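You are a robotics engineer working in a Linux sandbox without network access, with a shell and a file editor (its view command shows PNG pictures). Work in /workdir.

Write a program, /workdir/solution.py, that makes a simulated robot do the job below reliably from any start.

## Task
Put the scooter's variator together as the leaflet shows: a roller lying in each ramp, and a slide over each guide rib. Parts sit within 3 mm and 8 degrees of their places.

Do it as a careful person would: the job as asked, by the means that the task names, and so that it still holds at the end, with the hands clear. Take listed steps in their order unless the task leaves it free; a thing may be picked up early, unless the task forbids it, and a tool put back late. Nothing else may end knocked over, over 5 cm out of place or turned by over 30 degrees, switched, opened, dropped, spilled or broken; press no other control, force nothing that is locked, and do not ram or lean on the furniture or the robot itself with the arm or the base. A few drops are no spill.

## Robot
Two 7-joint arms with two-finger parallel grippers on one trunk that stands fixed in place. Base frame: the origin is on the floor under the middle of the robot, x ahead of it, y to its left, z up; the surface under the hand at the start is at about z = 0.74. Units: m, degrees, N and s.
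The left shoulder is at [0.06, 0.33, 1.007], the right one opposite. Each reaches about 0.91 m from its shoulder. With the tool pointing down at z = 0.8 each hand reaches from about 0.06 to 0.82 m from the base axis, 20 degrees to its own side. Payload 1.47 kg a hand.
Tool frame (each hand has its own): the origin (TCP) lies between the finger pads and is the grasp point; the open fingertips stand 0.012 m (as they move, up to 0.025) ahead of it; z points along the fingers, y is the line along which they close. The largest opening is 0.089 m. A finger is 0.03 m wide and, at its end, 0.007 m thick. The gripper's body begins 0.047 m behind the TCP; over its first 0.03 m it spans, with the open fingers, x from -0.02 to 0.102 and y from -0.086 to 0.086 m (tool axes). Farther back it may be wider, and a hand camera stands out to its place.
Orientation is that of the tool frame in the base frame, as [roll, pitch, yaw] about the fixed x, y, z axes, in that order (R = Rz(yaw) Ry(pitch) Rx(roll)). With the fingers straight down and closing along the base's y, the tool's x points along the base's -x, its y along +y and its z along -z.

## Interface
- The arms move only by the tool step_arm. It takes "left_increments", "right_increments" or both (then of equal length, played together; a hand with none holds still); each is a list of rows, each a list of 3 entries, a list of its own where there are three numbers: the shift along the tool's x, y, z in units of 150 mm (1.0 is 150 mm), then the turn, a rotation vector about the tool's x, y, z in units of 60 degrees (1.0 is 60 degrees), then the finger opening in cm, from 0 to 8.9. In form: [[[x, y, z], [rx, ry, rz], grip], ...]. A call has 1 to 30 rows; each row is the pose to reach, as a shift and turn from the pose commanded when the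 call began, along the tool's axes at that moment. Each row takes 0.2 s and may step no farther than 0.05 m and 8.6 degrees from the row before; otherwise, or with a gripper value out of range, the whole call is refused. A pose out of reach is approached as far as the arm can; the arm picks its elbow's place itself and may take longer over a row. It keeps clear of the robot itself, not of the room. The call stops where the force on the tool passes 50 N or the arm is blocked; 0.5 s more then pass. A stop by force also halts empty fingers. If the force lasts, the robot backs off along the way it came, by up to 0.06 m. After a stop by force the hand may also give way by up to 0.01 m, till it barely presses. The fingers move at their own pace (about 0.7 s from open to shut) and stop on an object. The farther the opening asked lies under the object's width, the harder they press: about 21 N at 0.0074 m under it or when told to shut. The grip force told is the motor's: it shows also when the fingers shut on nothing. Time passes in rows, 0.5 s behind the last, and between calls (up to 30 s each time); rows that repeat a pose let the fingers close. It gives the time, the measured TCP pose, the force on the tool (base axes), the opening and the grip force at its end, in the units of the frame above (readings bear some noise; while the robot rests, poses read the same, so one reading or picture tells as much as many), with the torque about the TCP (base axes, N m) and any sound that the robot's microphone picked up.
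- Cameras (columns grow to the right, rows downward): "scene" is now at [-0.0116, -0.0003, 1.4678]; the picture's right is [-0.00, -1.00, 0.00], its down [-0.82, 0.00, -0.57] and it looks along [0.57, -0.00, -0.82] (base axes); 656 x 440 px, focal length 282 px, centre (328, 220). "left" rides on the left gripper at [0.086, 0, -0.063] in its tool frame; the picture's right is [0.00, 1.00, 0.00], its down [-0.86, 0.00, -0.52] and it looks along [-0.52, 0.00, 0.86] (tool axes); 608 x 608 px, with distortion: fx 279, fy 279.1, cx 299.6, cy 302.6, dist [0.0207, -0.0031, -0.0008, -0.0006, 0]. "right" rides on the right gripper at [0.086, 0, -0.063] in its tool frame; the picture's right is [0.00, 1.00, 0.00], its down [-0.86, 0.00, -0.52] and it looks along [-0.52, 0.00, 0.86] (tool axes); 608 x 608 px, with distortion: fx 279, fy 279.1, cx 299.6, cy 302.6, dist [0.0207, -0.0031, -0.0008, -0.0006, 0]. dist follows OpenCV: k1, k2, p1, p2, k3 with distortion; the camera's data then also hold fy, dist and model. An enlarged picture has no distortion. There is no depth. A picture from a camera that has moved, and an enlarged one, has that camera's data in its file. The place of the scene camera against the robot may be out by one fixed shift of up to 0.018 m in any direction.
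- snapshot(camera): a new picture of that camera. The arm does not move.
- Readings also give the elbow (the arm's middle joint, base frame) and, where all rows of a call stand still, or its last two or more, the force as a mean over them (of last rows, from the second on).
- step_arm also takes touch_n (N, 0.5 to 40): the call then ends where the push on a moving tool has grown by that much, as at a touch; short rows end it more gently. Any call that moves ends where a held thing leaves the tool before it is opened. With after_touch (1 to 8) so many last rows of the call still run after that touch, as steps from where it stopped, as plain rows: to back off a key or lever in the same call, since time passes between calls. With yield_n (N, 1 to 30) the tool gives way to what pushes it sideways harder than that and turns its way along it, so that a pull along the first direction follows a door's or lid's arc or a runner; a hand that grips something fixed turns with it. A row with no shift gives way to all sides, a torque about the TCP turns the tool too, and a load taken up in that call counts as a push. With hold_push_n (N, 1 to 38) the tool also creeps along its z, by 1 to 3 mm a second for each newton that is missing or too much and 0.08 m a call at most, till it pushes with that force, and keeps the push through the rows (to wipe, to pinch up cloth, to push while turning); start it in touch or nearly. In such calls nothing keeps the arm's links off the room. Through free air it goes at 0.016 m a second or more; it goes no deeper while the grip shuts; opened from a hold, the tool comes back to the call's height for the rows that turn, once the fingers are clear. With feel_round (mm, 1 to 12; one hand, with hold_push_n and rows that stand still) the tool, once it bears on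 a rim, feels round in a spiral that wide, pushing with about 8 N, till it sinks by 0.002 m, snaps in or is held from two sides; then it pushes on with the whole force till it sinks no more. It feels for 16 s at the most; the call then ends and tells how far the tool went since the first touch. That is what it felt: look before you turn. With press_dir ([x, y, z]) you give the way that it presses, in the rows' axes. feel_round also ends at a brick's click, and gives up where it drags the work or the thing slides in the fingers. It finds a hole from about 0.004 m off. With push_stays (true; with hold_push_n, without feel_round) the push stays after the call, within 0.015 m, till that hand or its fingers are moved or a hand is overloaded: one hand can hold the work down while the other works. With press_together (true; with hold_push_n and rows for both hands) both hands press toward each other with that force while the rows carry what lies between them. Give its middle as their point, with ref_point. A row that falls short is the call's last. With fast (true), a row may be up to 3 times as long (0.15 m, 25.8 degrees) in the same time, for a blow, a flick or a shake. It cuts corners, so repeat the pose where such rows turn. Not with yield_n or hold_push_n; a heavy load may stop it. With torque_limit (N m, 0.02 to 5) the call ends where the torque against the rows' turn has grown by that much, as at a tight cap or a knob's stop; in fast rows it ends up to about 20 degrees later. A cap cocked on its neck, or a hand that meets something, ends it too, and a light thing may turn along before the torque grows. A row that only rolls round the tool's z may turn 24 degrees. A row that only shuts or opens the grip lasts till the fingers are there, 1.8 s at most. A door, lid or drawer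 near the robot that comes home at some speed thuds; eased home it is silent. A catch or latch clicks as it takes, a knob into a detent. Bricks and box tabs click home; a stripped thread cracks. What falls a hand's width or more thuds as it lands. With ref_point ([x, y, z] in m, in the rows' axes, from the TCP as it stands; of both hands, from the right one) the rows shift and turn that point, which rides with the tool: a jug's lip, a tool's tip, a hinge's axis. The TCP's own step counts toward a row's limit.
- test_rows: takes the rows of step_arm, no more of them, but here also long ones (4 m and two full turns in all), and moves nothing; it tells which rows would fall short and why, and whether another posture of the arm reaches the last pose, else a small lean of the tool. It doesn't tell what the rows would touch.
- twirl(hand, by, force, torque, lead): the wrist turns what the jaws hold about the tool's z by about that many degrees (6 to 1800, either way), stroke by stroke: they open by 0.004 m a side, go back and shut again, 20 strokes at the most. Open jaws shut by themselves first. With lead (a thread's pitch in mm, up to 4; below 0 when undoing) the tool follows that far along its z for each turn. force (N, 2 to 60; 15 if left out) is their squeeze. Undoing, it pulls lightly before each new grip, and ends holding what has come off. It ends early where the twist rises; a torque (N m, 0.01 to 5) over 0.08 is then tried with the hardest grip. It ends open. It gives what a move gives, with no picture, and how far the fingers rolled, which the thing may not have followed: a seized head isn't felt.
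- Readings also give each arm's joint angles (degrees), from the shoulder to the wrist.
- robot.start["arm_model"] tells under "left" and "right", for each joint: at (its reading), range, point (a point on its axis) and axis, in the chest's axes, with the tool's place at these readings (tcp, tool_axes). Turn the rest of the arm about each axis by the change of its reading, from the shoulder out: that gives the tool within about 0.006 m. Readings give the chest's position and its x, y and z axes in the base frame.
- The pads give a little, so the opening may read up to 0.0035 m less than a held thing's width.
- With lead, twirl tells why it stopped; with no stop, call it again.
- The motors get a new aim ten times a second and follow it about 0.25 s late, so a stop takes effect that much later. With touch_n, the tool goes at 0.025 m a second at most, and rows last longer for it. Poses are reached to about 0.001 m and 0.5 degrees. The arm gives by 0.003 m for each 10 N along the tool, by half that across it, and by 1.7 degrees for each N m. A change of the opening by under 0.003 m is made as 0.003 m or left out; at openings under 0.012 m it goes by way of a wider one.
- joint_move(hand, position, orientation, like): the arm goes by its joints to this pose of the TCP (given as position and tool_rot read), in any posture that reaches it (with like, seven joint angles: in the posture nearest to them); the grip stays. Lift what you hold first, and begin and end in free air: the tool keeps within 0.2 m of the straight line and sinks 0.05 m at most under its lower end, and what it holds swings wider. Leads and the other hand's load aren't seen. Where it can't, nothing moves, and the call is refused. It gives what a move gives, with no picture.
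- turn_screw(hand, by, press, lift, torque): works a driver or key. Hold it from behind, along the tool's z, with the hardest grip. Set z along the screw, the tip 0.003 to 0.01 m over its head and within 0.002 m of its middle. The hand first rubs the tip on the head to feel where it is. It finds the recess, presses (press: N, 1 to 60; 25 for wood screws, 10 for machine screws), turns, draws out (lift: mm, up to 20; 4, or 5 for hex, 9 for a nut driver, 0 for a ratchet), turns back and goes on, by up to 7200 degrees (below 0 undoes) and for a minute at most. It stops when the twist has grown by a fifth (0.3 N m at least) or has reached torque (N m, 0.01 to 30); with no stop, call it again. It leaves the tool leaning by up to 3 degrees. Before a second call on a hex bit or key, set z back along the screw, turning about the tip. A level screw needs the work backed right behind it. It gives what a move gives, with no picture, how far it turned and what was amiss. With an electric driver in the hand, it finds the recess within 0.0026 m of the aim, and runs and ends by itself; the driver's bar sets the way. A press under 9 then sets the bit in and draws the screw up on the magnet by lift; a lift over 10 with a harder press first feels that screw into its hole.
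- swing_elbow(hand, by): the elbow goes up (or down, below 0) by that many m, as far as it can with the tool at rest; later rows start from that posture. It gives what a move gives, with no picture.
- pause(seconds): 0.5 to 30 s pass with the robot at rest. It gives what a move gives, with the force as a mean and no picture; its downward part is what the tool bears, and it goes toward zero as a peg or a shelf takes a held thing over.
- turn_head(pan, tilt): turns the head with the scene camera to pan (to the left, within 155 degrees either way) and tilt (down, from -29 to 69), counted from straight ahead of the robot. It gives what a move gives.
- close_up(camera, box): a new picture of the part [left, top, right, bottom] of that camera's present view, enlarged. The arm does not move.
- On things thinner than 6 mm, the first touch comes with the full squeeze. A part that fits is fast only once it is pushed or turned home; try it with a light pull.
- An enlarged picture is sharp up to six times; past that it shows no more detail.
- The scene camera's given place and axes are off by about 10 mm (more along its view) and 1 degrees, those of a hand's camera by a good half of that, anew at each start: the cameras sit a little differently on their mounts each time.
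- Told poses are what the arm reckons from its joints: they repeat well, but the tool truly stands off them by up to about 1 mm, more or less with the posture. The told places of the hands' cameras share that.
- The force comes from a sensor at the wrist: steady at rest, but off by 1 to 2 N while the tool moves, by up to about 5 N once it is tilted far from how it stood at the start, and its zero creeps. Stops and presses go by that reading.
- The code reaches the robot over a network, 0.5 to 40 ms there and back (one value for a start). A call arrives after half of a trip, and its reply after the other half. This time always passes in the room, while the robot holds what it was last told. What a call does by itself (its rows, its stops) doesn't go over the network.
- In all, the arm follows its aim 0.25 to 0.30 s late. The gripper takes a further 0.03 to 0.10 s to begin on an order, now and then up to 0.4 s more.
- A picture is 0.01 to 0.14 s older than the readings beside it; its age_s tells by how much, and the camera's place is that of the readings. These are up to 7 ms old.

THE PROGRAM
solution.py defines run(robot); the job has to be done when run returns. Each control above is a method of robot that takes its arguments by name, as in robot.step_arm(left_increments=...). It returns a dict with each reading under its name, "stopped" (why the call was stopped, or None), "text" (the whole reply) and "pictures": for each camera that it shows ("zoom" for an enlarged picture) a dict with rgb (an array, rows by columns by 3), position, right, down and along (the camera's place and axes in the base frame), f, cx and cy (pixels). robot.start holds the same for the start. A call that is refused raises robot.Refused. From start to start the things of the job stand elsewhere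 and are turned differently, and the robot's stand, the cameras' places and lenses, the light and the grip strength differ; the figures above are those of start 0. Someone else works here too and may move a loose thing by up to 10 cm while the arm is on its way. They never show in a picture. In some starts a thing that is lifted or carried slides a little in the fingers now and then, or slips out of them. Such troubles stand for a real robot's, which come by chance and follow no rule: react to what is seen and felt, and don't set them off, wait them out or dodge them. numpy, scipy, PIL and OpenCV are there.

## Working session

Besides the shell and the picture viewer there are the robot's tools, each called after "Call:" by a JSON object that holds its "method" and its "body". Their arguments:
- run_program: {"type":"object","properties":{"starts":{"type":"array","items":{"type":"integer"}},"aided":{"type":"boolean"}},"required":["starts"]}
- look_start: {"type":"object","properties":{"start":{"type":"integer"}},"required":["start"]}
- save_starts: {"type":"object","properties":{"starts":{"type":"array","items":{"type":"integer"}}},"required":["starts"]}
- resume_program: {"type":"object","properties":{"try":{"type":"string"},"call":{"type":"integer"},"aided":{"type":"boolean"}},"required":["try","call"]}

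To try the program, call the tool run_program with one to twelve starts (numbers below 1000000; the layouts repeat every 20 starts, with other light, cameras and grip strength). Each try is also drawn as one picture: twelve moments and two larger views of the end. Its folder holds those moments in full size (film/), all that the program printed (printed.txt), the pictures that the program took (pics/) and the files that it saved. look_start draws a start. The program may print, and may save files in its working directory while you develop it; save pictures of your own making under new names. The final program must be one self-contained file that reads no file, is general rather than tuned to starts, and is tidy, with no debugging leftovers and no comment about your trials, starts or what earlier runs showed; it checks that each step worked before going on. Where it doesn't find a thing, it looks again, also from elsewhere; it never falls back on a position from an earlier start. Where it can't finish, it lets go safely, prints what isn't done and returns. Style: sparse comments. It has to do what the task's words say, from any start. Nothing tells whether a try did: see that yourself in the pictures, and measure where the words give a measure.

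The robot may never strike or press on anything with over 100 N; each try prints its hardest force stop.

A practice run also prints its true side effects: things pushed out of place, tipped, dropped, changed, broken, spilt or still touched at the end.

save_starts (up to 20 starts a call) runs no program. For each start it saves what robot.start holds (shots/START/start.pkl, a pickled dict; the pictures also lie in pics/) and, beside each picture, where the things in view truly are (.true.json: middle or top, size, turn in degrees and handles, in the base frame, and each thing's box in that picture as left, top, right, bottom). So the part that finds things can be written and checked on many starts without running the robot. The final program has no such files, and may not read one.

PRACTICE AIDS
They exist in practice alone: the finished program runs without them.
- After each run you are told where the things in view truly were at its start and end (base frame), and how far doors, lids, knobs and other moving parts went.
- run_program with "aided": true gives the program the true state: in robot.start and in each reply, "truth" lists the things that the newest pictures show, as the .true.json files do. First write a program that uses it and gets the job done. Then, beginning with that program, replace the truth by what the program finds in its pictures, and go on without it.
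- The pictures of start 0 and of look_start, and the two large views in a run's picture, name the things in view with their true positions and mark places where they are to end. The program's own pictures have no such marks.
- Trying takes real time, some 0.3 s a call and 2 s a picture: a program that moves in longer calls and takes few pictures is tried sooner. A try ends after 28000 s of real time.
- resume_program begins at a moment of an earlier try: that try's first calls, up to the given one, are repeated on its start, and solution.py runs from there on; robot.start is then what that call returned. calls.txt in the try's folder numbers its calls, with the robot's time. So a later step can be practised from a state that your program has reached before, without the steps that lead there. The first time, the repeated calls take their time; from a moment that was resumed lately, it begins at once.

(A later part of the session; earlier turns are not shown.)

```bash
cd /workdir/dev; cat b_shapes.py; cat x_debug.py; cat mk.sh; cat ../odd.py; cat ../tr.sh; cat v3.py B.py L.py
```

```text
def outline(corners, spacing):
    """Points along a line through corners; each row of edges holds a point and its direction."""
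    edges = []
    for a, b in zip(np.array(corners, float), np.array(corners[1:], float)):
        count = max(1, round(norm(b - a) / spacing))
        edges += [np.r_[a + (k + 0.5) / count * (b - a), unit(b - a)] for k in range(count)]
    return np.array(edges)


def rectangle(x, y, half_x, half_y, z, spacing):
    signs = [(1, 1), (-1, 1), (-1, -1), (1, -1), (1, 1)]
    return outline([(x + i * half_x, y + j * half_y, z) for i, j in signs], spacing)


def circle(radius, z, spacing, start=0, end=360):
    count = max(6, round(np.radians(end - start) * radius / spacing))
    a = np.radians(start + (np.arange(count) + 0.5) / count * (end - start))
    return np.c_[radius * np.cos(a), radius * np.sin(a), z + 0 * a, -np.sin(a), np.cos(a), 0 * a]


def mirrored(*edges):
    edges = np.vstack(edges)
    return np.r_[edges, edges * [1, -1, 1, 1, -1, 1]]


def placed(edges, pose):
    return np.c_[pose(edges[:, :3]), edges[:, 3:] @ pose.R.T]


def repeated(edges, angles):
    return np.vstack([placed(edges, Pose(turn(EZ * a))) for a in angles])


def spun(leans, step, period=360):
    return [turn(EZ * yaw) @ turn(lean) for lean in leans for yaw in range(0, period, step)]


def inside(*distances):
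    """The signed distance to what lies inside several faces that stand square to each other."""
    return np.sqrt(sum(np.maximum(d, 0) ** 2 for d in distances)) + np.minimum(reduce(np.maximum, distances), 0)


def either(*distances):
    return reduce(np.minimum, distances)


def between(value, low, high):
    return np.maximum(low - value, value - high)


def sector(x, y, count, first=0):
    """Coordinates along and beside the nearest of count spokes."""
    a = np.radians(wrap(np.degrees(np.arctan2(y, x)) - first, 360 / count))
    r = np.hypot(x, y)
    return r * np.cos(a), abs(r * np.sin(a))


class Shape:
    """A body's sharp edges, its barrels round z (radius, from, to) and the signed distance to it."""
    barrels = ()
    grain = 0.6
    fill = 0.55
    leeway, bias = 1, 0

    def __init__(self, *edges):
        self.edges = np.vstack(edges)
        self.radius = norm(self.edges[:, :3]).max()

    def edges_from(self, eye):
        edges = [self.edges]
        for radius, low, high in self.barrels:
            aside = np.degrees(np.arccos(radius / max(radius, norm(eye[:2]))))
            side = outline([(radius, 0, low), (radius, 0, high)], 2 * self.grain)
            edges.append(repeated(side, heading(eye) + vec(aside, -aside)))
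        return np.vstack(edges)


class Base(Shape):
    grain = 1.5

    def __init__(self):
        half = np.r_[rectangle(65, 0, 13, 9, 30, 5), mirrored(circle(6.2, 13, 4) + [73, 63, 0, 0, 0, 0])]
        super().__init__(rectangle(0, 0, 85, 75, 8, 4), repeated(half, (0, 180)))

    def distance(self, x, y, z):
        x, y = abs(x), abs(y)
        return either(inside(x - 85, y - 75, z - 8), inside(np.hypot(x - 73, y - 63) - 6.5, z - 13),
                      inside(between(x, 52, 78), y - 9, z - 30), inside(np.hypot(x - 65, y) - 6.5, z - 35))


class Housing(Shape):
    grain = 0.9
    barrels = [(7, 46, 68)]
    ribs = (0, 120, 240)
    ramps = (30, 90, 150, 210, 270, 330)
    turns = spun([0 * EZ], 4, 120)

    def __init__(self):
        wall = mirrored(outline([(20, 8.65, 41), (46, 8.65, 41)], 4), outline([(20, 9.9, 41), (46, 9.9, 41)], 4))
        rib = mirrored(outline([(39, 2.07, 42), (39, 2.07, 58), (50.5, 2.07, 58), (50.5, 2.07, 46)], 2),
                       outline([(39, 0.86, 61), (50.5, 0.86, 61)], 2))
        super().__init__(circle(50.5, 46, 3), circle(47.5, 46, 3), circle(56, 24, 4), circle(50.5, 30, 6),
                         circle(13, 42, 3), circle(15.3, 42, 3), circle(5.5, 71, 2),
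                         repeated(wall, self.ramps), repeated(rib, self.ribs))

    def distance(self, x, y, z):
        r = np.hypot(x, y)
        out, beside = sector(x, y, 6, 30)
        rib_out, rib_beside = sector(x, y, 3)
        return either(np.maximum(inside(between(r, 12, 56), z - 30), 0.74 * (r - 56) + 0.68 * (z - 24)),
                      inside(between(r, 47.5, 50.5), z - 46), inside(between(r, 12.05, 16), z - 42),
                      np.maximum(inside(r - 7, z - 71), 0.7 * (r + z - 76.5)),
                      inside(between(r, 16, 48), between(beside, 8.65, 9.9), z - 41),
                      inside(between(r, 16, 48), beside - 9, 0.85 * (z - 30) - 0.53 * (out - 29.5)),
                      inside(between(rib_out, 39, 50.5), rib_beside - np.clip(25.3 - 0.4 * z, 0.9, 2.07), z - 61))


class Board(Shape):
    grain = 2.5

    def __init__(self, half_x, half_y, strips):
        self.blocks = [(0, 0, half_x, half_y, 9)] + strips
        super().__init__(*[rectangle(*block, 6) for block in self.blocks])

    def distance(self, x, y, z):
        return either(*[inside(abs(x - bx) - hx, abs(y - by) - hy, z - top) for bx, by, hx, hy, top in self.blocks])


class Leaflet(Shape):
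    """A card that leans back; x runs up from its lower edge."""
    grain = 5.0
    turns = [turn(EZ * yaw) @ turn(-60 * EY) for yaw in range(-20, 21, 2)]

    def __init__(self, margin=0):
        self.margin = margin
        super().__init__(rectangle(151.5, 0, 151.5, 214, 0, 12))

    def distance(self, x, y, z):
        return inside(between(x, 0, 303), abs(y) - 214 - self.margin, between(z, -190, 0)) - self.margin


class Fingers(Shape):
    def __init__(self, gap):
        self.half, self.tip = gap / 2, fingertip(gap)
        lines = [[(16.2, 6.97, -4.8), (16.2, 6.97, -20)], [(16.2, 2.5, -1.83), (16.2, 6.5, -1.83)],
                 [(-12, 0, -1), (12, 0, -1)], [(-13.98, 0, -6), (-13.98, 0, -38)],
                 [(9.79, 9.5, -12.42), (9.79, 12.5, -12.42)], [(8.6, 13.7, -14), (8.6, 13.7, -34)]]
        edges = [outline(line, norm(np.subtract(*line)) / 10) for line in lines]
        super().__init__(mirrored(np.vstack(edges) + [0, self.half, self.tip, 0, 0, 0]))
        self.radius += 10

    def distance(self, x, y, z):
        x, y, z = abs(x), abs(y) - self.half, z - self.tip
        return either(inside(x - 13.9, between(y, 0, 6.9), between(z, -45, -1)),
                      inside(x - 8, between(y, 6, 12.9), between(z, -60, -12)))


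def flat_grips(axis, width, corners, seats):
    """The two grips along an axis, on faces that span these corners."""
    patch = outline(corners + corners[:1], 2)[:, :3]
    return [Grip(side * axis, width, patch, seats) for side in (1, -1)]


def round_grips(width, low, high, seats):
    return [Grip(axis, width, np.linspace(low * EZ, high * EZ, 19), seats) for axis in AROUND]


# A part lists its grips, the turns that leave it the same, and its rests: which of its directions may point up on
# the table, with the number of quarter turns from there to the way it goes in.
Grip = namedtuple("Grip", "axis width patch seats")
AROUND = [R[:, 0] for R in spun([0 * EZ], 15)]
ROUND = spun([0 * EX, 180 * EX], 15)


class Sleeve(Shape):
    name = "sleeve"
    fill = 0.1
    barrels = [(12, -17, 17)]
    turns = [np.eye(3)] + spun([EX * 90], 10, 180) + spun([EX * 22], 45) + spun([EX * 45, EX * 70], 20)
    grips, bite = round_grips(24, -18, 18, True), 8
    symmetries = ROUND
    rests = [(EZ, 0), (-EZ, 0)] + [(up, 1) for up in AROUND]
    seats = [Pose(None, (0, 0, 29.2))]
    lowest_tip, hover, leeway = 44, 97, 32

    def __init__(self):
        super().__init__(*[circle(r, side * z, 2) for side in (1, -1) for r, z in ((12, 18), (7.3, 18), (11, 19), (8.3, 19))])

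    def coloured(self, light, green, blue):
        return (light > 0.3) & (abs(green) < 0.06) & (blue > -0.12)

    def distance(self, x, y, z):
        wall, end = between(np.hypot(x, y), 7.3, 12), abs(z) - 19
        return np.maximum(inside(wall, end), 0.7 * (wall + end + 1))


class Roller(Shape):
    name = "roller"
    grain = 0.5
    barrels = [(9, -5.5, 5.5)]
    turns = Sleeve.turns
    grips, bite = flat_grips(EZ, 14, list(circle(7.5, 0, 3)[:, :3]), True) + round_grips(18, -6, 6, False), 7
    symmetries = ROUND
    rests = [(EZ, 1), (-EZ, 1)] + [(up, 0) for up in AROUND]
    seats = [Pose(turn(EZ * a)) @ Pose(turn(EX * 90), (26, 0, 39.2)) for a in Housing.ramps]
    # The fingers just fit between spindle, sleeve and rib; leaning outward, they bring the roller deeper between the walls.
    hands = [Pose(turn(-90 * EX)) @ Pose(turn(lean * EY) @ hand_axes(yaw), (out, 0, up)) @ Pose(None, -fingertip(14) * EZ)
             for lean, out, up in ((15, -7, 9), (7, -5.5, 9), (0, -4.3, 9.7)) for yaw in (0, 180)]

    def __init__(self):
        super().__init__(*[circle(r, side * z, 1.5) for side in (1, -1) for r, z in ((9, 6), (8, 7), (6, 7), (2.4, 7))])

    def coloured(self, light, green, blue):
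        return (green > 0.36) & (green + 0.6 * blue > 0.15)

    def distance(self, x, y, z):
        wall, end = np.hypot(x, y) - 9, abs(z) - 7
        return np.maximum(inside(wall, end), 0.7 * (wall + end + 1))


class Plate(Shape):
    name = "ramp plate"
    grain = 1.2
    barrels = [(14, 1, 10)]
    turns = spun([0 * EX], 6, 120) + [R @ turn(EZ * a) for R in spun([EX * 12], 60) for a in range(0, 120, 6)]
    grips, bite = round_grips(28, 3, 10, True), 5
    symmetries = spun([0 * EZ], 120)
    rests = [(EZ, 0)]
    seats = [Pose(None, (0, 0, 51))]
    lowest_tip, hover = 50, 80

    def __init__(self):
        rims = [np.r_[circle(46, z, 3, 9, 111), mirrored(outline([(33.5, 0, z), (33.5, 6.75, z), (45.5, 6.75, z)], 1.5))]
                for z in (0, -3)]
        super().__init__(repeated(np.vstack(rims), Housing.ribs), circle(13.1, 11, 3), circle(14, 10, 3),
                         circle(8.1, 11, 3), circle(7.25, 10, 3), circle(14, 0, 3))

    def coloured(self, light, green, blue):
        return (between(green, 0.05, 0.3) < 0) & (blue < -0.4)

    def distance(self, x, y, z):
        r = np.hypot(x, y)
        out, beside = sector(x, y, 3)
        disc = np.maximum(between(r, 7.25, 46), -inside(33.5 - out, beside - 6.75))
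        wall = between(r, 7.25, 14)
        return either(inside(disc, between(z, -3, 0)), np.maximum(inside(wall, between(z, -3, 11)), 0.7 * (wall + z - 10)))


class Slide(Shape):
    """The slot opens toward x; the tapered stem points to -z."""
    name = "slide"
    fill = 0.35
    turns = spun([EY * a for a in (0, 90, 180, 270)] + [EX * 90, EX * 270], 12)
    grips = (flat_grips(EY, 17.7, [(-6.2, 0, -2.6), (4.5, 0, -2.6), (4.5, 0, 8.5), (-6.2, 0, 8.5)], True)
             + flat_grips(EX, 12.5, [(0, -6.5, -5.4), (0, 6.5, -5.4), (0, 6.5, 8.5), (0, -6.5, 8.5)], False)
             + flat_grips(EZ, 17, [(-4.5, -4.8, 0), (6.2, -4.8, 0), (6.2, 4.8, 0), (-4.5, 4.8, 0)], False))
    bite = 6.5
    symmetries = [np.eye(3)]
    rests = [(EZ, 0), (EX, 1), (-EX, 1), (EY, 1), (-EY, 1), (-EZ, 2)]
    seats = [Pose(turn(EZ * a)) @ Pose(None, (40.15, 0, 53.6)) for a in Housing.ribs]
    lowest_tip, hover, bias = 52.5, 75, -0.8

    def __init__(self):
        back, front, top, neck, taper = -6.25, 6.25, 8.5, -2.6, -5.4
        lines = [[(back, 0, top), (back, 8.84, top), (4.55, 8.84, top), (4.55, 6.56, top), (front, 6.56, top),
                  (front, 2.23, top), (-1.45, 2.23, top), (-1.45, 0, top)],
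                 [(back, 8.84, top), (back, 8.84, neck), (4.55, 8.84, neck), (4.55, 8.84, top)],
                 [(back, 8.84, neck), (back, 6.56, neck), (back, 6.56, taper), (-4.55, 4.86, -top), (-4.55, 0, -top)],
                 [(-4.55, 4.86, -top), (front, 4.86, -top), (front, 6.56, taper), (front, 6.56, top)],
                 [(front, 4.86, -top), (front, 3.43, -top), (front, 2.23, taper), (front, 2.23, top)],
                 [(back, 0, taper), (back, 6.56, taper), (front, 6.56, taper)],
                 [(4.55, 8.84, neck), (4.55, 6.56, neck)]]
        super().__init__(mirrored(*[outline(line, 1.3) for line in lines]))

    def coloured(self, light, green, blue):
        return (light > 0.5) & (abs(green) < 0.06) & (blue > -0.16)

    def distance(self, x, y, z):
        y, taper = abs(y), np.maximum(-5.4 - z, 0) / 3.1
        stem = inside(between(x, 1.7 * taper - 6.25, 6.25), y - 6.56 + 1.7 * taper, abs(z) - 8.5)
        head = inside(between(x, -6.25, 4.55), y - 8.84, between(z, -2.6, 8.5))
        return np.maximum(either(stem, head), -inside(-1.45 - x, y - 2.23 - 1.2 * taper))


BASE, HOUSING, LEAFLET = Base(), Housing(), Leaflet()
ORDER = SLEEVE, ROLLER, PLATE, SLIDE = Sleeve(), Roller(), Plate(), Slide()
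BOARDS = [Board(75, 100, [(x + dx, y, 2, 10, 12) for x in (-35, 35) for dx in (-8.75, 8.75) for y in (-65, 0, 65)]),
          Board(80, 120, [(x, 62.5, 4, 35, 17) for x in (-22, 22)])]


class Thing:
    def __init__(self, shape, pose, score=0.0):
        self.shape, self.pose, self.score = shape, pose, score

    def distance(self, points):
        return self.shape.distance(*np.moveaxis(self.pose.local(points), -1, 0))

    def levelled(self):
        """The part set square where it nearly rests on a face; a round one gets a level x axis."""
        R = self.pose.R
        if self.shape.symmetries is ROUND:
            R = turn(EZ * (heading(R[:, 2]) + 90)) @ turn(EX * angle_between(R[:, 2], EZ))
        lean = min((swing(R @ up, EZ) for up, _ in self.shape.rests), key=norm)
        return Thing(self.shape, Pose(turn(lean) @ R if norm(lean) < 4 else R, self.pose.p), self.score)

    def sits_at(self, pose, distance, angle):
        return any(self.pose.near(pose @ Pose(R), distance, angle + 7.5 * (self.shape.symmetries is ROUND))
                   and angle_between(self.pose.R[:, 2], pose.R @ R[:, 2]) < angle for R in self.shape.symmetries)

    def hides(self, points, eye, margin=-0.06):
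        rays = unit(eye - points)
        hidden = np.zeros(len(points), bool)
        depth = np.full(len(points), 0.4)
        live = np.flatnonzero(norm(np.cross(self.pose.p - points, rays)) < self.shape.radius + 2)
        limit = ((self.pose.p - points) * rays).sum(1) + self.shape.radius
        while len(live):
            gap = self.distance(points[live] + depth[live, None] * rays[live])
            hidden[live] = gap < margin
            depth[live] += np.maximum(gap, 0.5 + 0.05 * depth[live])
            live = live[~hidden[live] & (depth[live] < limit[live])]
        return hidden

    def edges_from(self, eye, others=()):
        edges = placed(self.shape.edges_from(self.pose.local(eye)), self.pose)
        edges = edges[norm(np.cross(edges[:, 3:], unit(eye - edges[:, :3]))) > 0.25]
        edges = edges[~self.hides(edges[:, :3], eye)]
        for other in others:
            edges = edges[~other.hides(edges[:, :3], eye)]
        return edges


# ---- development hooks ----
import pickle, time, traceback, os
np.set_printoptions(suppress=True, precision=1, linewidth=200)
_T0 = time.process_time(); _F = None; _N = [0, 0]; _LOG = None
def log(*a):
    global _LOG
    _LOG = _LOG or open('log.txt', 'w', buffering=1)
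    print(f'[{_N[0]} c{time.process_time()-_T0:.0f}]', *a, file=_LOG)
def ps(P):
    u = P.R[2]; return f'{P.p} yaw{heading(P.R[:,1])-90:.0f} tilt{np.degrees(np.arctan2(u[0],-u[2])):.0f} roll{np.degrees(np.arcsin(u[1])):.0f}'
def nm(s): return type(s).__name__
def ts(t): return 'None' if t is None else f'{nm(t.shape)} {t.pose.p} up{t.pose.R[2].round(2).tolist()} yaw{heading(t.pose.R[:,0]):.0f} s{t.score:.2f}'
class _Spy:
    def __init__(s, r): s.r = r; s.start = r.start; s.Refused = r.Refused
    def __getattr__(s, k):
        def f(**a):
            try: o = getattr(s.r, k)(**a)
            except s.Refused as e: log('  REFUSED', k, e); raise
            _N[0] += 1; s.last = o
            if o.get('stopped'): log('  STOP', o['stopped'][:150])
            for key in o:
                if 'sound' in key or 'heard' in key: log('  SOUND', o[key])
            return o
        return f
_locate, _refine = locate, refine
def _show(who, picture, t, others, point, R):
    im = np.clip(picture.rgb[..., ::-1], 0, 255).astype('u1').copy()
    for u, v in np.clip(picture.project(t.edges_from(picture.eye.p, others)[:, :3]), -99, 999): cv2.circle(im, (int(u*16), int(v*16)), 22, (255, 0, 255), -1, cv2.LINE_AA, 4)
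    cv2.imwrite(f'f{_N[0]:03d}_{who[:4]}.jpg', im)
    col = f'c{picture.colour_agreement(t, others):.1f}' if t.shape in ORDER else ''
    log('   ', who[:7], ts(t) if who == 'examine' else f's{t.score:.2f}', col, 'd', t.pose.p - point, turn_of(t.pose.R @ R.T) if who != 'examine' else '')
def locate(picture, shape, point, turns, reach, spread, others=(), *a, **k):
    t = _locate(picture, shape, point, turns, reach, spread, others, *a, **k)
    who = traceback.extract_stack()[-2].name
    if who in ('refit_housing', 'examine', 'close_in', 'inspect'): _show(who, picture, t, others, point, turns[0])
    return t
def refine(views, pose, reach, spread, others=(), axes=np.eye(3)):
    o = _refine(views, pose, reach, spread, others, axes)
    st = [f.name for f in traceback.extract_stack()[-3:-1] if f.name[0] != '<']
    if st[-1] == 'inspect' or st[-1] == 'confirm' and abs(wrap(heading(pose.R[:, 0]) - heading(_F.bench.housing.pose.R[:, 0]), 30)) < 1:
        _show(st[-1], views[0][0], Thing(views[0][1], *o), others, pose.p, pose.R)
    return o
def _wrap(cls, name, fmt):
    g = getattr(cls, name)
    def f(s, *a, **k):
        o = g(s, *a, **k); m = fmt(s, o, *a)
        if m: log(name, m)
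        return o
    setattr(cls, name, f)
_decide = decide
def decide(options, what):
    t = time.process_time(); search = best_of(options); c = 0
    try:
        while c < NEVER: c += next(search)
    except StopIteration as end:
        o = end.value
        d = (f'{o.arm.name} {ps(o.tool)} w{o.grip.width} open{o.opening} clr{_F.bench.clearance(hand_balls(o.opening), o.tool):.1f}' if isinstance(o, Pick) else
             f'{ps(o.tool)} seat{o.seat is not None} clr{_F.bench.clearance(hand_balls(_F.active.grip.width+SLACK), o.tool):.1f}' if isinstance(o, Put) else
             f'DRAG {o.arm.name} {ps(o.tool)} {o.stroke} {o.shift}' if isinstance(o, Drag) else
             f'{o[0].name} {ps(o[1])}' if what == 'look there' else f'{len(o[0])} z{o[0][0].p[2]:.0f} {o[1] if o[1] is None else o[1].round()}')
        if what != 'get there' or c > 5: log('  plan', what, f'cost{c:.1f} {time.process_time()-t:.1f}s', d)
        return o
    log('  NO PLAN', what, f'{time.process_time()-t:.1f}s')
    raise Trouble(f"found no way to {what}")
def _rel(s, o, t):
    P = s.housing.pose.inverse() @ t.pose
    if norm(P.p[:2]) < 60: return f'{nm(t.shape)} r{norm(P.p[:2]):.2f} a{heading(P.p):.1f} z{P.p[2]:.2f} zaxis{heading(P.R[:,2]):.1f}/{angle_between(P.R[:,2],EZ):.1f} yaw{heading(P.R[:,0]):.1f} ' + ('LOOSE' if t in s.loose else 'SEATED')
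_wrap(Bench, 'note', _rel)
_wrap(Arm, 'feel', lambda s, o, P, f: f'left{o:.1f} err{s.pose.p-P.p} F{s.robot.last[s.name+"_wrist_force"]} q{s.joints.round()}')
_wrap(Arm, 'set_opening', lambda s, o, a: f'{a} gap{s.gap:.1f} F{s.robot.last[s.name+"_wrist_force"]} sq{s.robot.last[s.name+"_finger_force"]}')
_wrap(Arm, 'calibrate', lambda s, o: f'{o} {s.camera.correction.p} {turn_of(s.camera.correction.R)}')
_wrap(Fitter, 'measure_housing', lambda s, o, a: f'{o.p} {heading(o.R[:,0]):.1f} white{a.camera.white} {s.scene.white}')
_wrap(Fitter, 'survey', lambda s, o: '\n   '.join([''] + [ts(t) for t in s.bench.fixtures + s.bench.loose]))
_wrap(Fitter, 'scan', lambda s, o, *a: '; '.join(f'{nm(t.shape)} {t.pose.p.round()} {t.score:.2f}' for t in s.bench.loose))
_wrap(Fitter, 'inspect', lambda s, o, a: f'held {a.held.pose.p}')
_wrap(Fitter, 'scan_housing', lambda s, o, *a: f'seated {len(s.bench.seated)}')
def _dump(s, o):
    b = s.bench; f = lambda t: (nm(t.shape) + (str(BOARDS.index(t.shape)) if t.shape in BOARDS else ''), t.pose.R, t.pose.p, t.score)
    if not os.path.exists('bench.pkl'): pickle.dump(dict(h=f(b.housing), fx=[f(t) for t in b.fixtures], loose=[f(t) for t in b.loose], clutter=b.clutter.astype('f2'), spots=b.spots), open('bench.pkl', 'wb'))
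_wrap(Fitter, 'survey', _dump)
_init = Fitter.__init__
def _init2(s, r):
    global _F
    _F = s; _init(s, r)
Fitter.__init__ = _init2
_tinit = Trouble.__init__
Trouble.__init__ = lambda s, m: (_tinit(s, m), log('TROUBLE', m, *((_F.active.joints, ps(_F.active.pose), _F.robot.last.get('text', '')[:200] if 'short' in m else '') if _F.active and ('stopped' in m or 'get there' in m) else ())))[0]
_run = run
_print = print
_TR = []
def print(*a, **k):
    if a and str(a[0]).startswith('Trying again'): _TR.append(a[0][17:60])
    else: _print(*a, **k)
def run(robot):
    try: _run(_Spy(robot))
    except Exception: log(traceback.format_exc()); print(traceback.format_exc()[-600:])
    print('calls', _N[0], 'cpu', round(time.process_time()-_T0), 'seated', _F.bench and len(_F.bench.seated), {t: _TR.count(t) for t in _TR})
#!/bin/bash
cd /workdir/dev; cat a_base.py b_shapes.py c_vision.py d_arm.py e_plan.py f_task.py "$@" > /workdir/solution.py; python3 -c "exec(open('/workdir/solution.py').read())" && wc -l /workdir/solution.py
import sys,re,glob
# print unusual log lines
for d in sorted(sum((glob.glob(f'/workdir/runs/{a}*') for a in sys.argv[1:]),[])):
    print('==',d.split('/')[-1]); n=0; last=''
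    for l in open(d+'/log.txt'):
        l=re.sub(' +',' ',l.rstrip()); show=False
        if 'plan take' in l or 'plan put' in l: last=' '.join(l.split()[3:6])
        if re.search('TROUBLE|REFUSED|SOUND|LOOSE|NO PLAN|Traceback|scan_h',l): show=True
        if 'STOP' in l and 'as much as was asked' not in l: show=True
        m=re.search(r'(feel|set_opening).*F\[(.*?)\]',l)
        if m and (sum(float(v)**2 for v in m[2].split(','))>16 or 'feel' in l and 'left0.0' not in l): show=True; l=l.split(' q[')[0]+' '+last
        m=re.search(r'plan (take.*|get there) cost([\d.]+)',l)
        if m and float(m[2])>13: show=True
        m=re.search(r'(inspect|close_i|refit_h|confirm|examine).* s(0\.\d\d) (c\d\.\d)? ?d \[(.*?)\]( \[(.*?)\])?',l)
        if m and (float(m[2])<.66 or (m[3] and float(m[3][1:])<.7 and m[1] in 'confirm examine') or sum(float(v)**2 for v in m[4].split())>(25 if m[1]=='examine' else 7) or m[6] and m[1]!='confirm' and sum(float(v)**2 for v in m[6].split())>12): show=True
        if show:
            n+=1
            if n<=25: print(l[:150])
#!/bin/bash
# tr.sh run [max troubles] [before] [after]
grep -m ${2:-3} -B ${3:-4} -A ${4:-0} -E "TROUBLE" runs/$1/log.txt | cut -c1-190
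from B import *
for n in range(20):
    for a in mk(n):
        q=a.chain.follow(a.joints,a.path([a.parking],30)); 
        if a.chain.spare(q)<12 or n==10: print(n,a.name,a.joints,ps(a.pose),q[-1],a.chain.spare(q).round())
from u2 import *
SH={'Sleeve':SLEEVE,'Roller':ROLLER,'Plate':PLATE,'Slide':SLIDE,'Base':BASE,'Leaflet':Leaflet(4),'Board0':BOARDS[0],'Board1':BOARDS[1],'Housing':HOUSING}
def th(t): return Thing(SH[t[0]],Pose(t[1],t[2]),t[3])
def load(run):
    d=pickle.load(open(f'../runs/{run}/bench.pkl','rb'))
    b=Bench(th(d['h']).pose); b.fixtures=[th(t) for t in d['fx']]; b.loose=[th(t) for t in d['loose']]
    b.clutter=d['clutter'].astype(float); b.spots=d['spots']
    return b, mk(int(run.split('start')[1])%20)
def ps(P):
    u = P.R[2]; return f'{P.p} yaw{heading(P.R[:,1])-90:.0f} tilt{np.degrees(np.arctan2(u[0],-u[2])):.0f} roll{np.degrees(np.arcsin(u[1])):.0f}'
import json, glob, os, sys, pickle
D=os.path.dirname(os.path.abspath(__file__))
for _f in 'a_base b_shapes c_vision d_arm e_plan f_task'.split(): exec(compile(open(f'{D}/{_f}.py').read(),_f+'.py','exec'))
np.set_printoptions(suppress=True, precision=1, linewidth=200)
def pic(path, corr=None, white=(190,175,155)):
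    path=path[:-4] if path.endswith('.png') else path
    d=json.load(open(path+'.json')); d['rgb']=cv2.imread(path+'.png')[...,::-1]
    return Picture(d, corr or Pose(), vec(*white))
def draw(p, things, others=(), s=1):
    im=cv2.resize(np.clip(p.rgb[...,::-1],0,255).astype('u1'),None,fx=s,fy=s,interpolation=cv2.INTER_CUBIC)
    for t in things:
        for u,v in np.clip((p.project(t.edges_from(p.eye.p,[o for o in others if o is not t])[:,:3])+.5)*s-.5,-99,9999): cv2.circle(im,(int(u*16),int(v*16)),22,(255,0,255),-1,cv2.LINE_AA,4)
    return im
def mont(ims, cols, size, out='/tmp/m.png'):
    ims=[cv2.resize(i,(size,size*i.shape[0]//i.shape[1]),interpolation=cv2.INTER_AREA) for i in ims]
    ims+= [0*ims[0]]*(-len(ims)%cols)
    cv2.imwrite(out,np.vstack([np.hstack(ims[i:i+cols]) for i in range(0,len(ims),cols)]))
```

```bash
cd /workdir/dev; cat c_vision.py; cat u2.py; python3 v3.py
```

```text
class Picture:
    def __init__(self, data, correction, white):
        axes = Rotation.from_matrix(np.array([data["right"], data["down"], data["along"]]).T).as_matrix()
        self.told = Pose(axes, 1000 * np.array(data["position"]))
        self.eye, self.white = self.told @ correction, white
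        self.f, self.centre = data["f"], vec(data["cx"], data["cy"]) - 0.5
        self.rgb = cv2.GaussianBlur(np.asarray(data["rgb"], np.float32), (0, 0), 0.8)
        self.size = vec(*self.rgb.shape[1::-1])

    def project(self, points):
        local = self.eye.local(points)
        return local[..., :2] / np.maximum(local[..., 2:], 1) * self.f + self.centre

    def shows(self, points, margin=4):
        uv = self.project(points)
        return ((uv > margin) & (uv < self.size - margin)).all(-1)

    def scale(self, point):
        return self.f / self.eye.local(point)[2]

    def at_height(self, uv, z):
        rays = (uv - self.centre) / self.f @ self.eye.R[:, :2].T + self.eye.R[:, 2]
        return self.eye.p + rays * ((z - self.eye.p[2]) / rays[..., 2:])

    def sample(self, uv, cell=1.0):
        rgb = self.rgb if cell < 1.5 else cv2.GaussianBlur(self.rgb, (0, 0), 0.4 * cell)
        return cv2.remap(rgb, uv.astype(np.float32), None, cv2.INTER_CUBIC, borderMode=cv2.BORDER_REPLICATE)

    def colours(self, points=None):
        """Lightness and the lean toward green and toward blue, of each pixel or of the given points."""
        rgb = self.rgb if points is None else self.sample(self.project(points)[None]).clip(0)
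        red, green, blue = np.moveaxis(np.log((rgb + 3) / self.white), 2, 0)
        return np.exp(green), green - 0.62 * red - 0.38 * blue, blue - green

    def colour_agreement(self, thing, others):
        points = thing.pose(0.8 * thing.shape.edges[:, :3])
        front = points + 0.5 * thing.shape.radius * unit(self.eye.p - points)
        hidden = np.any([other.hides(front, self.eye.p) for other in others], axis=0)
        right = thing.shape.coloured(*self.colours(points))[0] & ~hidden
        return min(1, right.sum() / (1 + (~hidden).sum()) / thing.shape.fill)

    def covered(self, things, z, margin):
        """The pixels where one of the things stands before the level z."""
        rows, columns = self.rgb.shape[:2]
        points = self.at_height(np.mgrid[1:columns + 1:3, 1:rows + 1:3].T, z)
        mask = np.any([thing.hides(points.reshape(-1, 3), self.eye.p, margin) for thing in things], axis=0)
        return mask.reshape(points.shape[:2]).repeat(3, 0).repeat(3, 1)[:rows, :columns]

    def holes(self, z):
        """The pixels in dark spots about as wide as the sleeve's bore."""
        scale, light = self.scale(self.at_height(self.size / 2, z)), self.rgb.max(2) + 5
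        wide, narrow = (np.ones((int(width * scale) + 1,) * 2) for width in (16, 5))
        dark = cv2.morphologyEx(light, cv2.MORPH_CLOSE, wide) > 2 * light
        return ndimage.binary_opening(dark, narrow)

    def marks(self, mask, points):
        u, v = np.moveaxis(np.clip(np.round(self.project(points)), 0, self.size - 1).astype(int), -1, 0)
        return mask[v, u] & self.shows(points, 0)

    def trace(self, edges):
        uv = self.project(edges[:, :3])
        along = unit(self.project(edges[:, :3] + 0.01 * edges[:, 3:]) - uv)
        return uv, along, along[:, ::-1] * [-1, 1]

    def nearest_steps(self, uv, along, across, reach):
        """How many pixels across each edge the likeliest step in colour lies; nan where there is none."""
        offsets = np.arange(-np.ceil(reach) - 1, np.ceil(reach) + 1.1, 0.5)
        lines = [self.sample((uv + k * along)[:, None] + offsets[:, None] * across[:, None]) for k in (-1.5, 0, 1.5)]
        profile = sum(lines) / 3
        light = profile[:, 1:-1].mean(2) + 30
        step = norm(profile[:, 2:] - profile[:, :-2]) / light
        askew = norm(lines[0] - lines[2])[:, 1:-1] / 3 / light
        before, peak, after = step[:, :-2], step[:, 1:-1], step[:, 2:]
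        found = (peak > before) & (peak >= after) & (peak > 0.025) & (askew[:, 1:-1] < 0.6 * peak)
        at = offsets[2:-2] + found * 0.25 * (before - after) / np.minimum(before - 2 * peak + after, -1e-9)
        weight = found * peak / (peak + 0.1) * np.exp(-3 * (at / reach) ** 2)
        return np.where(found.any(1), (weight * at).sum(1) / (weight.sum(1) + 1e-9), np.nan)

    def edge_field(self, uv, cell, half):
        """The directions of edges, as doubled angles, on a grid round a pixel."""
        steps = np.arange(-half, half + 1) * cell
        patch = np.log(np.maximum(self.sample(uv + np.dstack(np.meshgrid(steps, steps)), cell), 0) + 25)
        gy, gx = np.gradient(patch, axis=(0, 1))
        field = np.dstack([(gx * gx - gy * gy).sum(2), 2 * (gx * gy).sum(2)])
        energy = (gx * gx + gy * gy).sum(2)
        field /= (0.4 * energy + 0.6 * cv2.GaussianBlur(energy, (0, 0), 2) + 0.05 ** 2)[..., None]
        return cv2.GaussianBlur(field, (0, 0), 0.8)


def match(picture, shape, point, turns, reach, others=()):
    """The shape in each of the turns, shifted on the level to where it suits the picture; best first."""
    grain = max(shape.grain, 0.8 / picture.scale(point))
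    cell = grain * picture.scale(point)
    models = [Thing(shape, Pose(R, point)).edges_from(picture.eye.p, others) for R in turns]
    middle = np.vstack(models + [np.r_[point, EX]])[:, :3].mean(0)
    origin = picture.project(middle)
    half = int(abs(picture.project(np.vstack(models)[:, :3]) - origin).max(initial=0) / cell) + 2
    shift = int(reach / grain) + 1
    field = picture.edge_field(origin, cell, half + shift)
    far = 0.08 * (np.mgrid[-shift:shift + 1, -shift:shift + 1] ** 2).sum(0) / shift ** 2
    things = []
    for R, edges in zip(turns, models):
        uv, _, across = picture.trace(edges)
        (u, v), (nx, ny) = np.round((uv - origin) / cell).astype(int).T + half, across.T
        template = np.zeros((2 * half + 1, 2 * half + 1, 2), np.float32)
        np.add.at(template, (v, u), np.c_[nx * nx - ny * ny, 2 * nx * ny])
        _, score, _, at = cv2.minMaxLoc(cv2.matchTemplate(field, template, cv2.TM_CCORR) / (len(u) + 10) - far)
        moved = picture.at_height(origin + (vec(*at) - shift) * cell, middle[2])
        things.append(Thing(shape, Pose(R, point + moved - middle), score))
    return sorted(things, key=lambda thing: -thing.score)


def refine(views, pose, reach, spread, others=(), axes=np.eye(3)):
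    """Draw a pose onto the edges in views (pairs of picture and shape). spread tells how far it may shift along and
    turn about the axes. Gives the pose and the share of the edges that the pictures bear out."""
    start = pose
    hold = np.kron(np.eye(2), axes.T) / np.array(spread, float)[:, None]
    for count in range(30):
        slopes, misses, hits = [], [], []
        for picture, shape in views:
            edges = Thing(shape, pose).edges_from(picture.eye.p, others)
            edges = edges[picture.shows(edges[:, :3])]
            if len(edges) < 15:
                return start, 0.0
            pixels = max(2.5, reach * picture.scale(pose.p))
            uv, along, across = picture.trace(edges)
            miss = picture.nearest_steps(uv, along, across, pixels)
            local = picture.eye.local(edges[:, :3])
            slope = np.c_[across, -(across * local[:, :2]).sum(1) / local[:, 2]] @ picture.eye.R.T * picture.f / local[:, 2:]
            weight = np.nan_to_num(0.5 / (1 + (miss / (0.5 * pixels)) ** 2))
            slopes.append(np.c_[slope, np.radians(np.cross(edges[:, :3] - pose.p, slope))] * weight[:, None])
            misses.append(np.nan_to_num(miss) * weight)
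            hits.append(np.nan_to_num(np.exp(-0.5 * (miss / max(1, 0.18 * picture.scale(pose.p))) ** 2)))
        back = hold @ np.r_[start.p - pose.p, turn_of(start.R @ pose.R.T)]
        step = np.linalg.lstsq(np.vstack(slopes + [hold]), np.concatenate(misses + [back]), rcond=None)[0]
        pose = Pose(turn(step[3:]) @ pose.R, pose.p + step[:3])
        if count > 20 or abs(np.vstack(slopes) @ step).max() < 0.04 * pixels:
            if pixels == 2.5:
                break
            reach *= 0.55
    return pose, np.concatenate(hits).mean()


def locate(picture, shape, point, turns, reach, spread, others=(), tries=12, axes=np.eye(3), weight=lambda thing: 1):
    best = Thing(shape, Pose(None, point))
    for count, thing in enumerate(match(picture, shape, point, turns, reach, others)[:tries]):
        thing = match(picture, shape, thing.pose.p, [thing.pose.R], 5 * shape.grain, others)[0]
        pose, score = refine([(picture, shape)], thing.pose, 3 * shape.grain, spread, others, axes)
        score *= weight(Thing(shape, pose))
        if score > best.score:
            best = Thing(shape, pose, score)
        if count >= 3 and best.score > 0.75:
            break
    return best


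def is_mat(light, green, blue):
    return (between(green, 0.06, 0.33) < 0) & (blue > -0.3)


def is_wood(light, green, blue):
    return (between(green, -0.09, 0.05) < 0) & (between(blue, -0.5, -0.17) < 0)


def is_red(light, green, blue):
    return (green < -0.3) & (blue > -0.45)


def grounded(thing, eye, table, known):
    """The thing moved along the line of sight till it rests on the table or on a known thing."""
    ray = unit(thing.pose.p - eye)
    points = thing.pose(thing.shape.edges[:, :3])
    back = np.arange(0, 90, 0.5)
    shifts = ((table - points[:, 2].min()) / ray[2] - back)[:, None] * ray
    gaps = either(*[other.distance(points + shifts[:, None]).min(1) for other in known])
    return Thing(thing.shape, thing.pose.shifted(shifts[np.argmin(back - 6 * np.minimum(gaps, -1))]), thing.score)


def detect(picture, shape, mask, level, others, ground=None):
    """The parts of one shape that account for the blobs of a mask; they lie near a level and amid the ground."""
    def own(thing):
        return thing.hides(picture.at_height(blob, level - 34), picture.eye.p, 3)

    def weight(thing):
        return picture.colour_agreement(thing, others) * (own(thing).mean() > 0.3)

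    blobs = cv2.morphologyEx(mask.astype(np.uint8), cv2.MORPH_OPEN, np.ones((2, 2)))
    _, labels, stats, centres = cv2.connectedComponentsWithStats(blobs)
    found = []
    for label in range(1, len(stats)):
        middle = picture.at_height(centres[label], level)
        size = shape.radius * picture.scale(middle)
        if size < 4 or stats[label, 2:4].max() > 6 * size or stats[label, 4] < 0.12 * size ** 2:
            continue
        if ground is not None and picture.marks(ground, middle + circle(1.6 * shape.radius, 0, 4)[:, :3]).mean() < 0.35:
            continue
        blob = np.argwhere(labels == label)[:, ::-1]
        while len(blob) >= 0.12 * size ** 2:
            thing = locate(picture, shape, picture.at_height(blob.mean(0), level), shape.turns,
                           shape.radius + 6 * (shape is SLEEVE), (10, 10, 5, 8, 8, 15), others + found, 6, weight=weight)
            if thing.score < 0.5 or not picture.shows(thing.pose(shape.edges[:, :3])).all():
                break
            found.append(thing)
            blob = blob[~own(thing)]
    return found


def on_bench(picture, shapes, table, known):
    """The parts that a picture shows beside the known things, the surest first."""
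    colours = picture.colours()
    ground = is_mat(*colours) | is_wood(*colours) | is_red(*colours) | PLATE.coloured(*colours)
    free = ~picture.covered(known, table + 14, 2.5)
    paper = picture.covered([thing for thing in known if isinstance(thing.shape, Leaflet)], table, 0)
    found = []
    for shape in shapes:
        mask = shape.coloured(*colours) & free & ~(paper & (shape in (SLEEVE, SLIDE)))
        if shape is SLEEVE:
            mask |= picture.holes(table + 38) & ~picture.covered(known, table + 28, 6)
        found += detect(picture, shape, mask, table + 14, known + found, ground)
    found.sort(key=lambda thing: -thing.score)
    return [grounded(thing.levelled(), picture.eye.p, table, known) for thing in found]


def in_housing(picture, shape, known):
    """The parts that lie astray in or on the housing, which is the first of the known things."""
    housing = known[0].pose
    if shape in (SLEEVE, PLATE):
        fits = [locate(picture, shape, housing(point), shape.turns, 25, (10, 10, 10, 15, 15, 15), known, 4)
                for point in circle(28, 56, 30)[:, :3]]
        fits = [thing.levelled() for thing in fits if known[0].distance(thing.pose(shape.edges[:, :3])).min() > -3
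                and thing.distance(housing(np.linspace(45 * EZ, 70 * EZ))).min() > 3]
        return sorted(fits, key=lambda thing: thing.score)[-1:]
    level = housing.p[2] + (44 if shape is ROLLER else 58)
    rows, columns = picture.rgb.shape[:2]
    out = norm(picture.at_height(np.mgrid[:columns, :rows].T, level - 6)[..., :2] - housing.p[:2])
    free = ~picture.covered(known[shape is ROLLER:], level - 6, 1.5) & (out < (60 if shape is ROLLER else 45))
    return [thing.levelled() for thing in detect(picture, shape, shape.coloured(*picture.colours()) & free, level, known)]
from L import *
class R: pass
def mk(n):
    r=R(); r.start=pickle.load(open(f'../shots/{n}/start.pkl','rb')); return [Arm(r,'left',1),Arm(r,'right',-1)]
def follow(ch,q,poses,w=np.ones(7)):
    q=q.copy()
    for P in poses:
        for _ in range(4):
            t,pts,ax=ch.forward(q)
            e=np.r_[(P.p-t.p)/300,np.radians(turn_of(P.R@t.R.T))]
            J=np.c_[np.cross(ax,t.p-pts)/300,ax].T*w
            q+=w*np.degrees(np.linalg.pinv(J)@e)
    return q
if __name__=='__main__':
  arms=mk(4)
  for a,g in zip(arms,([7.4,-40.8,-36.8,128.1,-23.2,86.7,-140.8],[24.5,-50.9,-44.5,126.7,-33.1,94,-129.7])):
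    print(a.joints, follow(a.chain,a.joints,a.line(a.pose,a.parking,10)),np.array(g),sep='\n')
  a=arms[0]
  print(follow(a.chain,vec(20.1,17.5,-1.4,105,-0.3,87.5,-1.1),a.line(Pose(hand_axes(160,-30),(450,200,900)),Pose(hand_axes(20),(450,100,900)),10)),[17.3,1.6,13.3,126.8,-0.7,51.8,-128.7])
10 left [  28.3   -2.8    3.5  106.3    0.2   76.5 -148.2] [ 455.    84.4 1051.1] yaw0 tilt0 roll-0 [  -9.3  -34.6  -26.3  128.7  -14.7   83.2 -119.7] 29.0
10 right [  63.5  -40.   -49.9  126.8  -29.7   82.7 -154.6] [ 423.4 -345.8 1029.5] yaw0 tilt0 roll0 [  93.  -103.7  -23.3  117.1  -63.1  154.4 -411.8] -237.0
```

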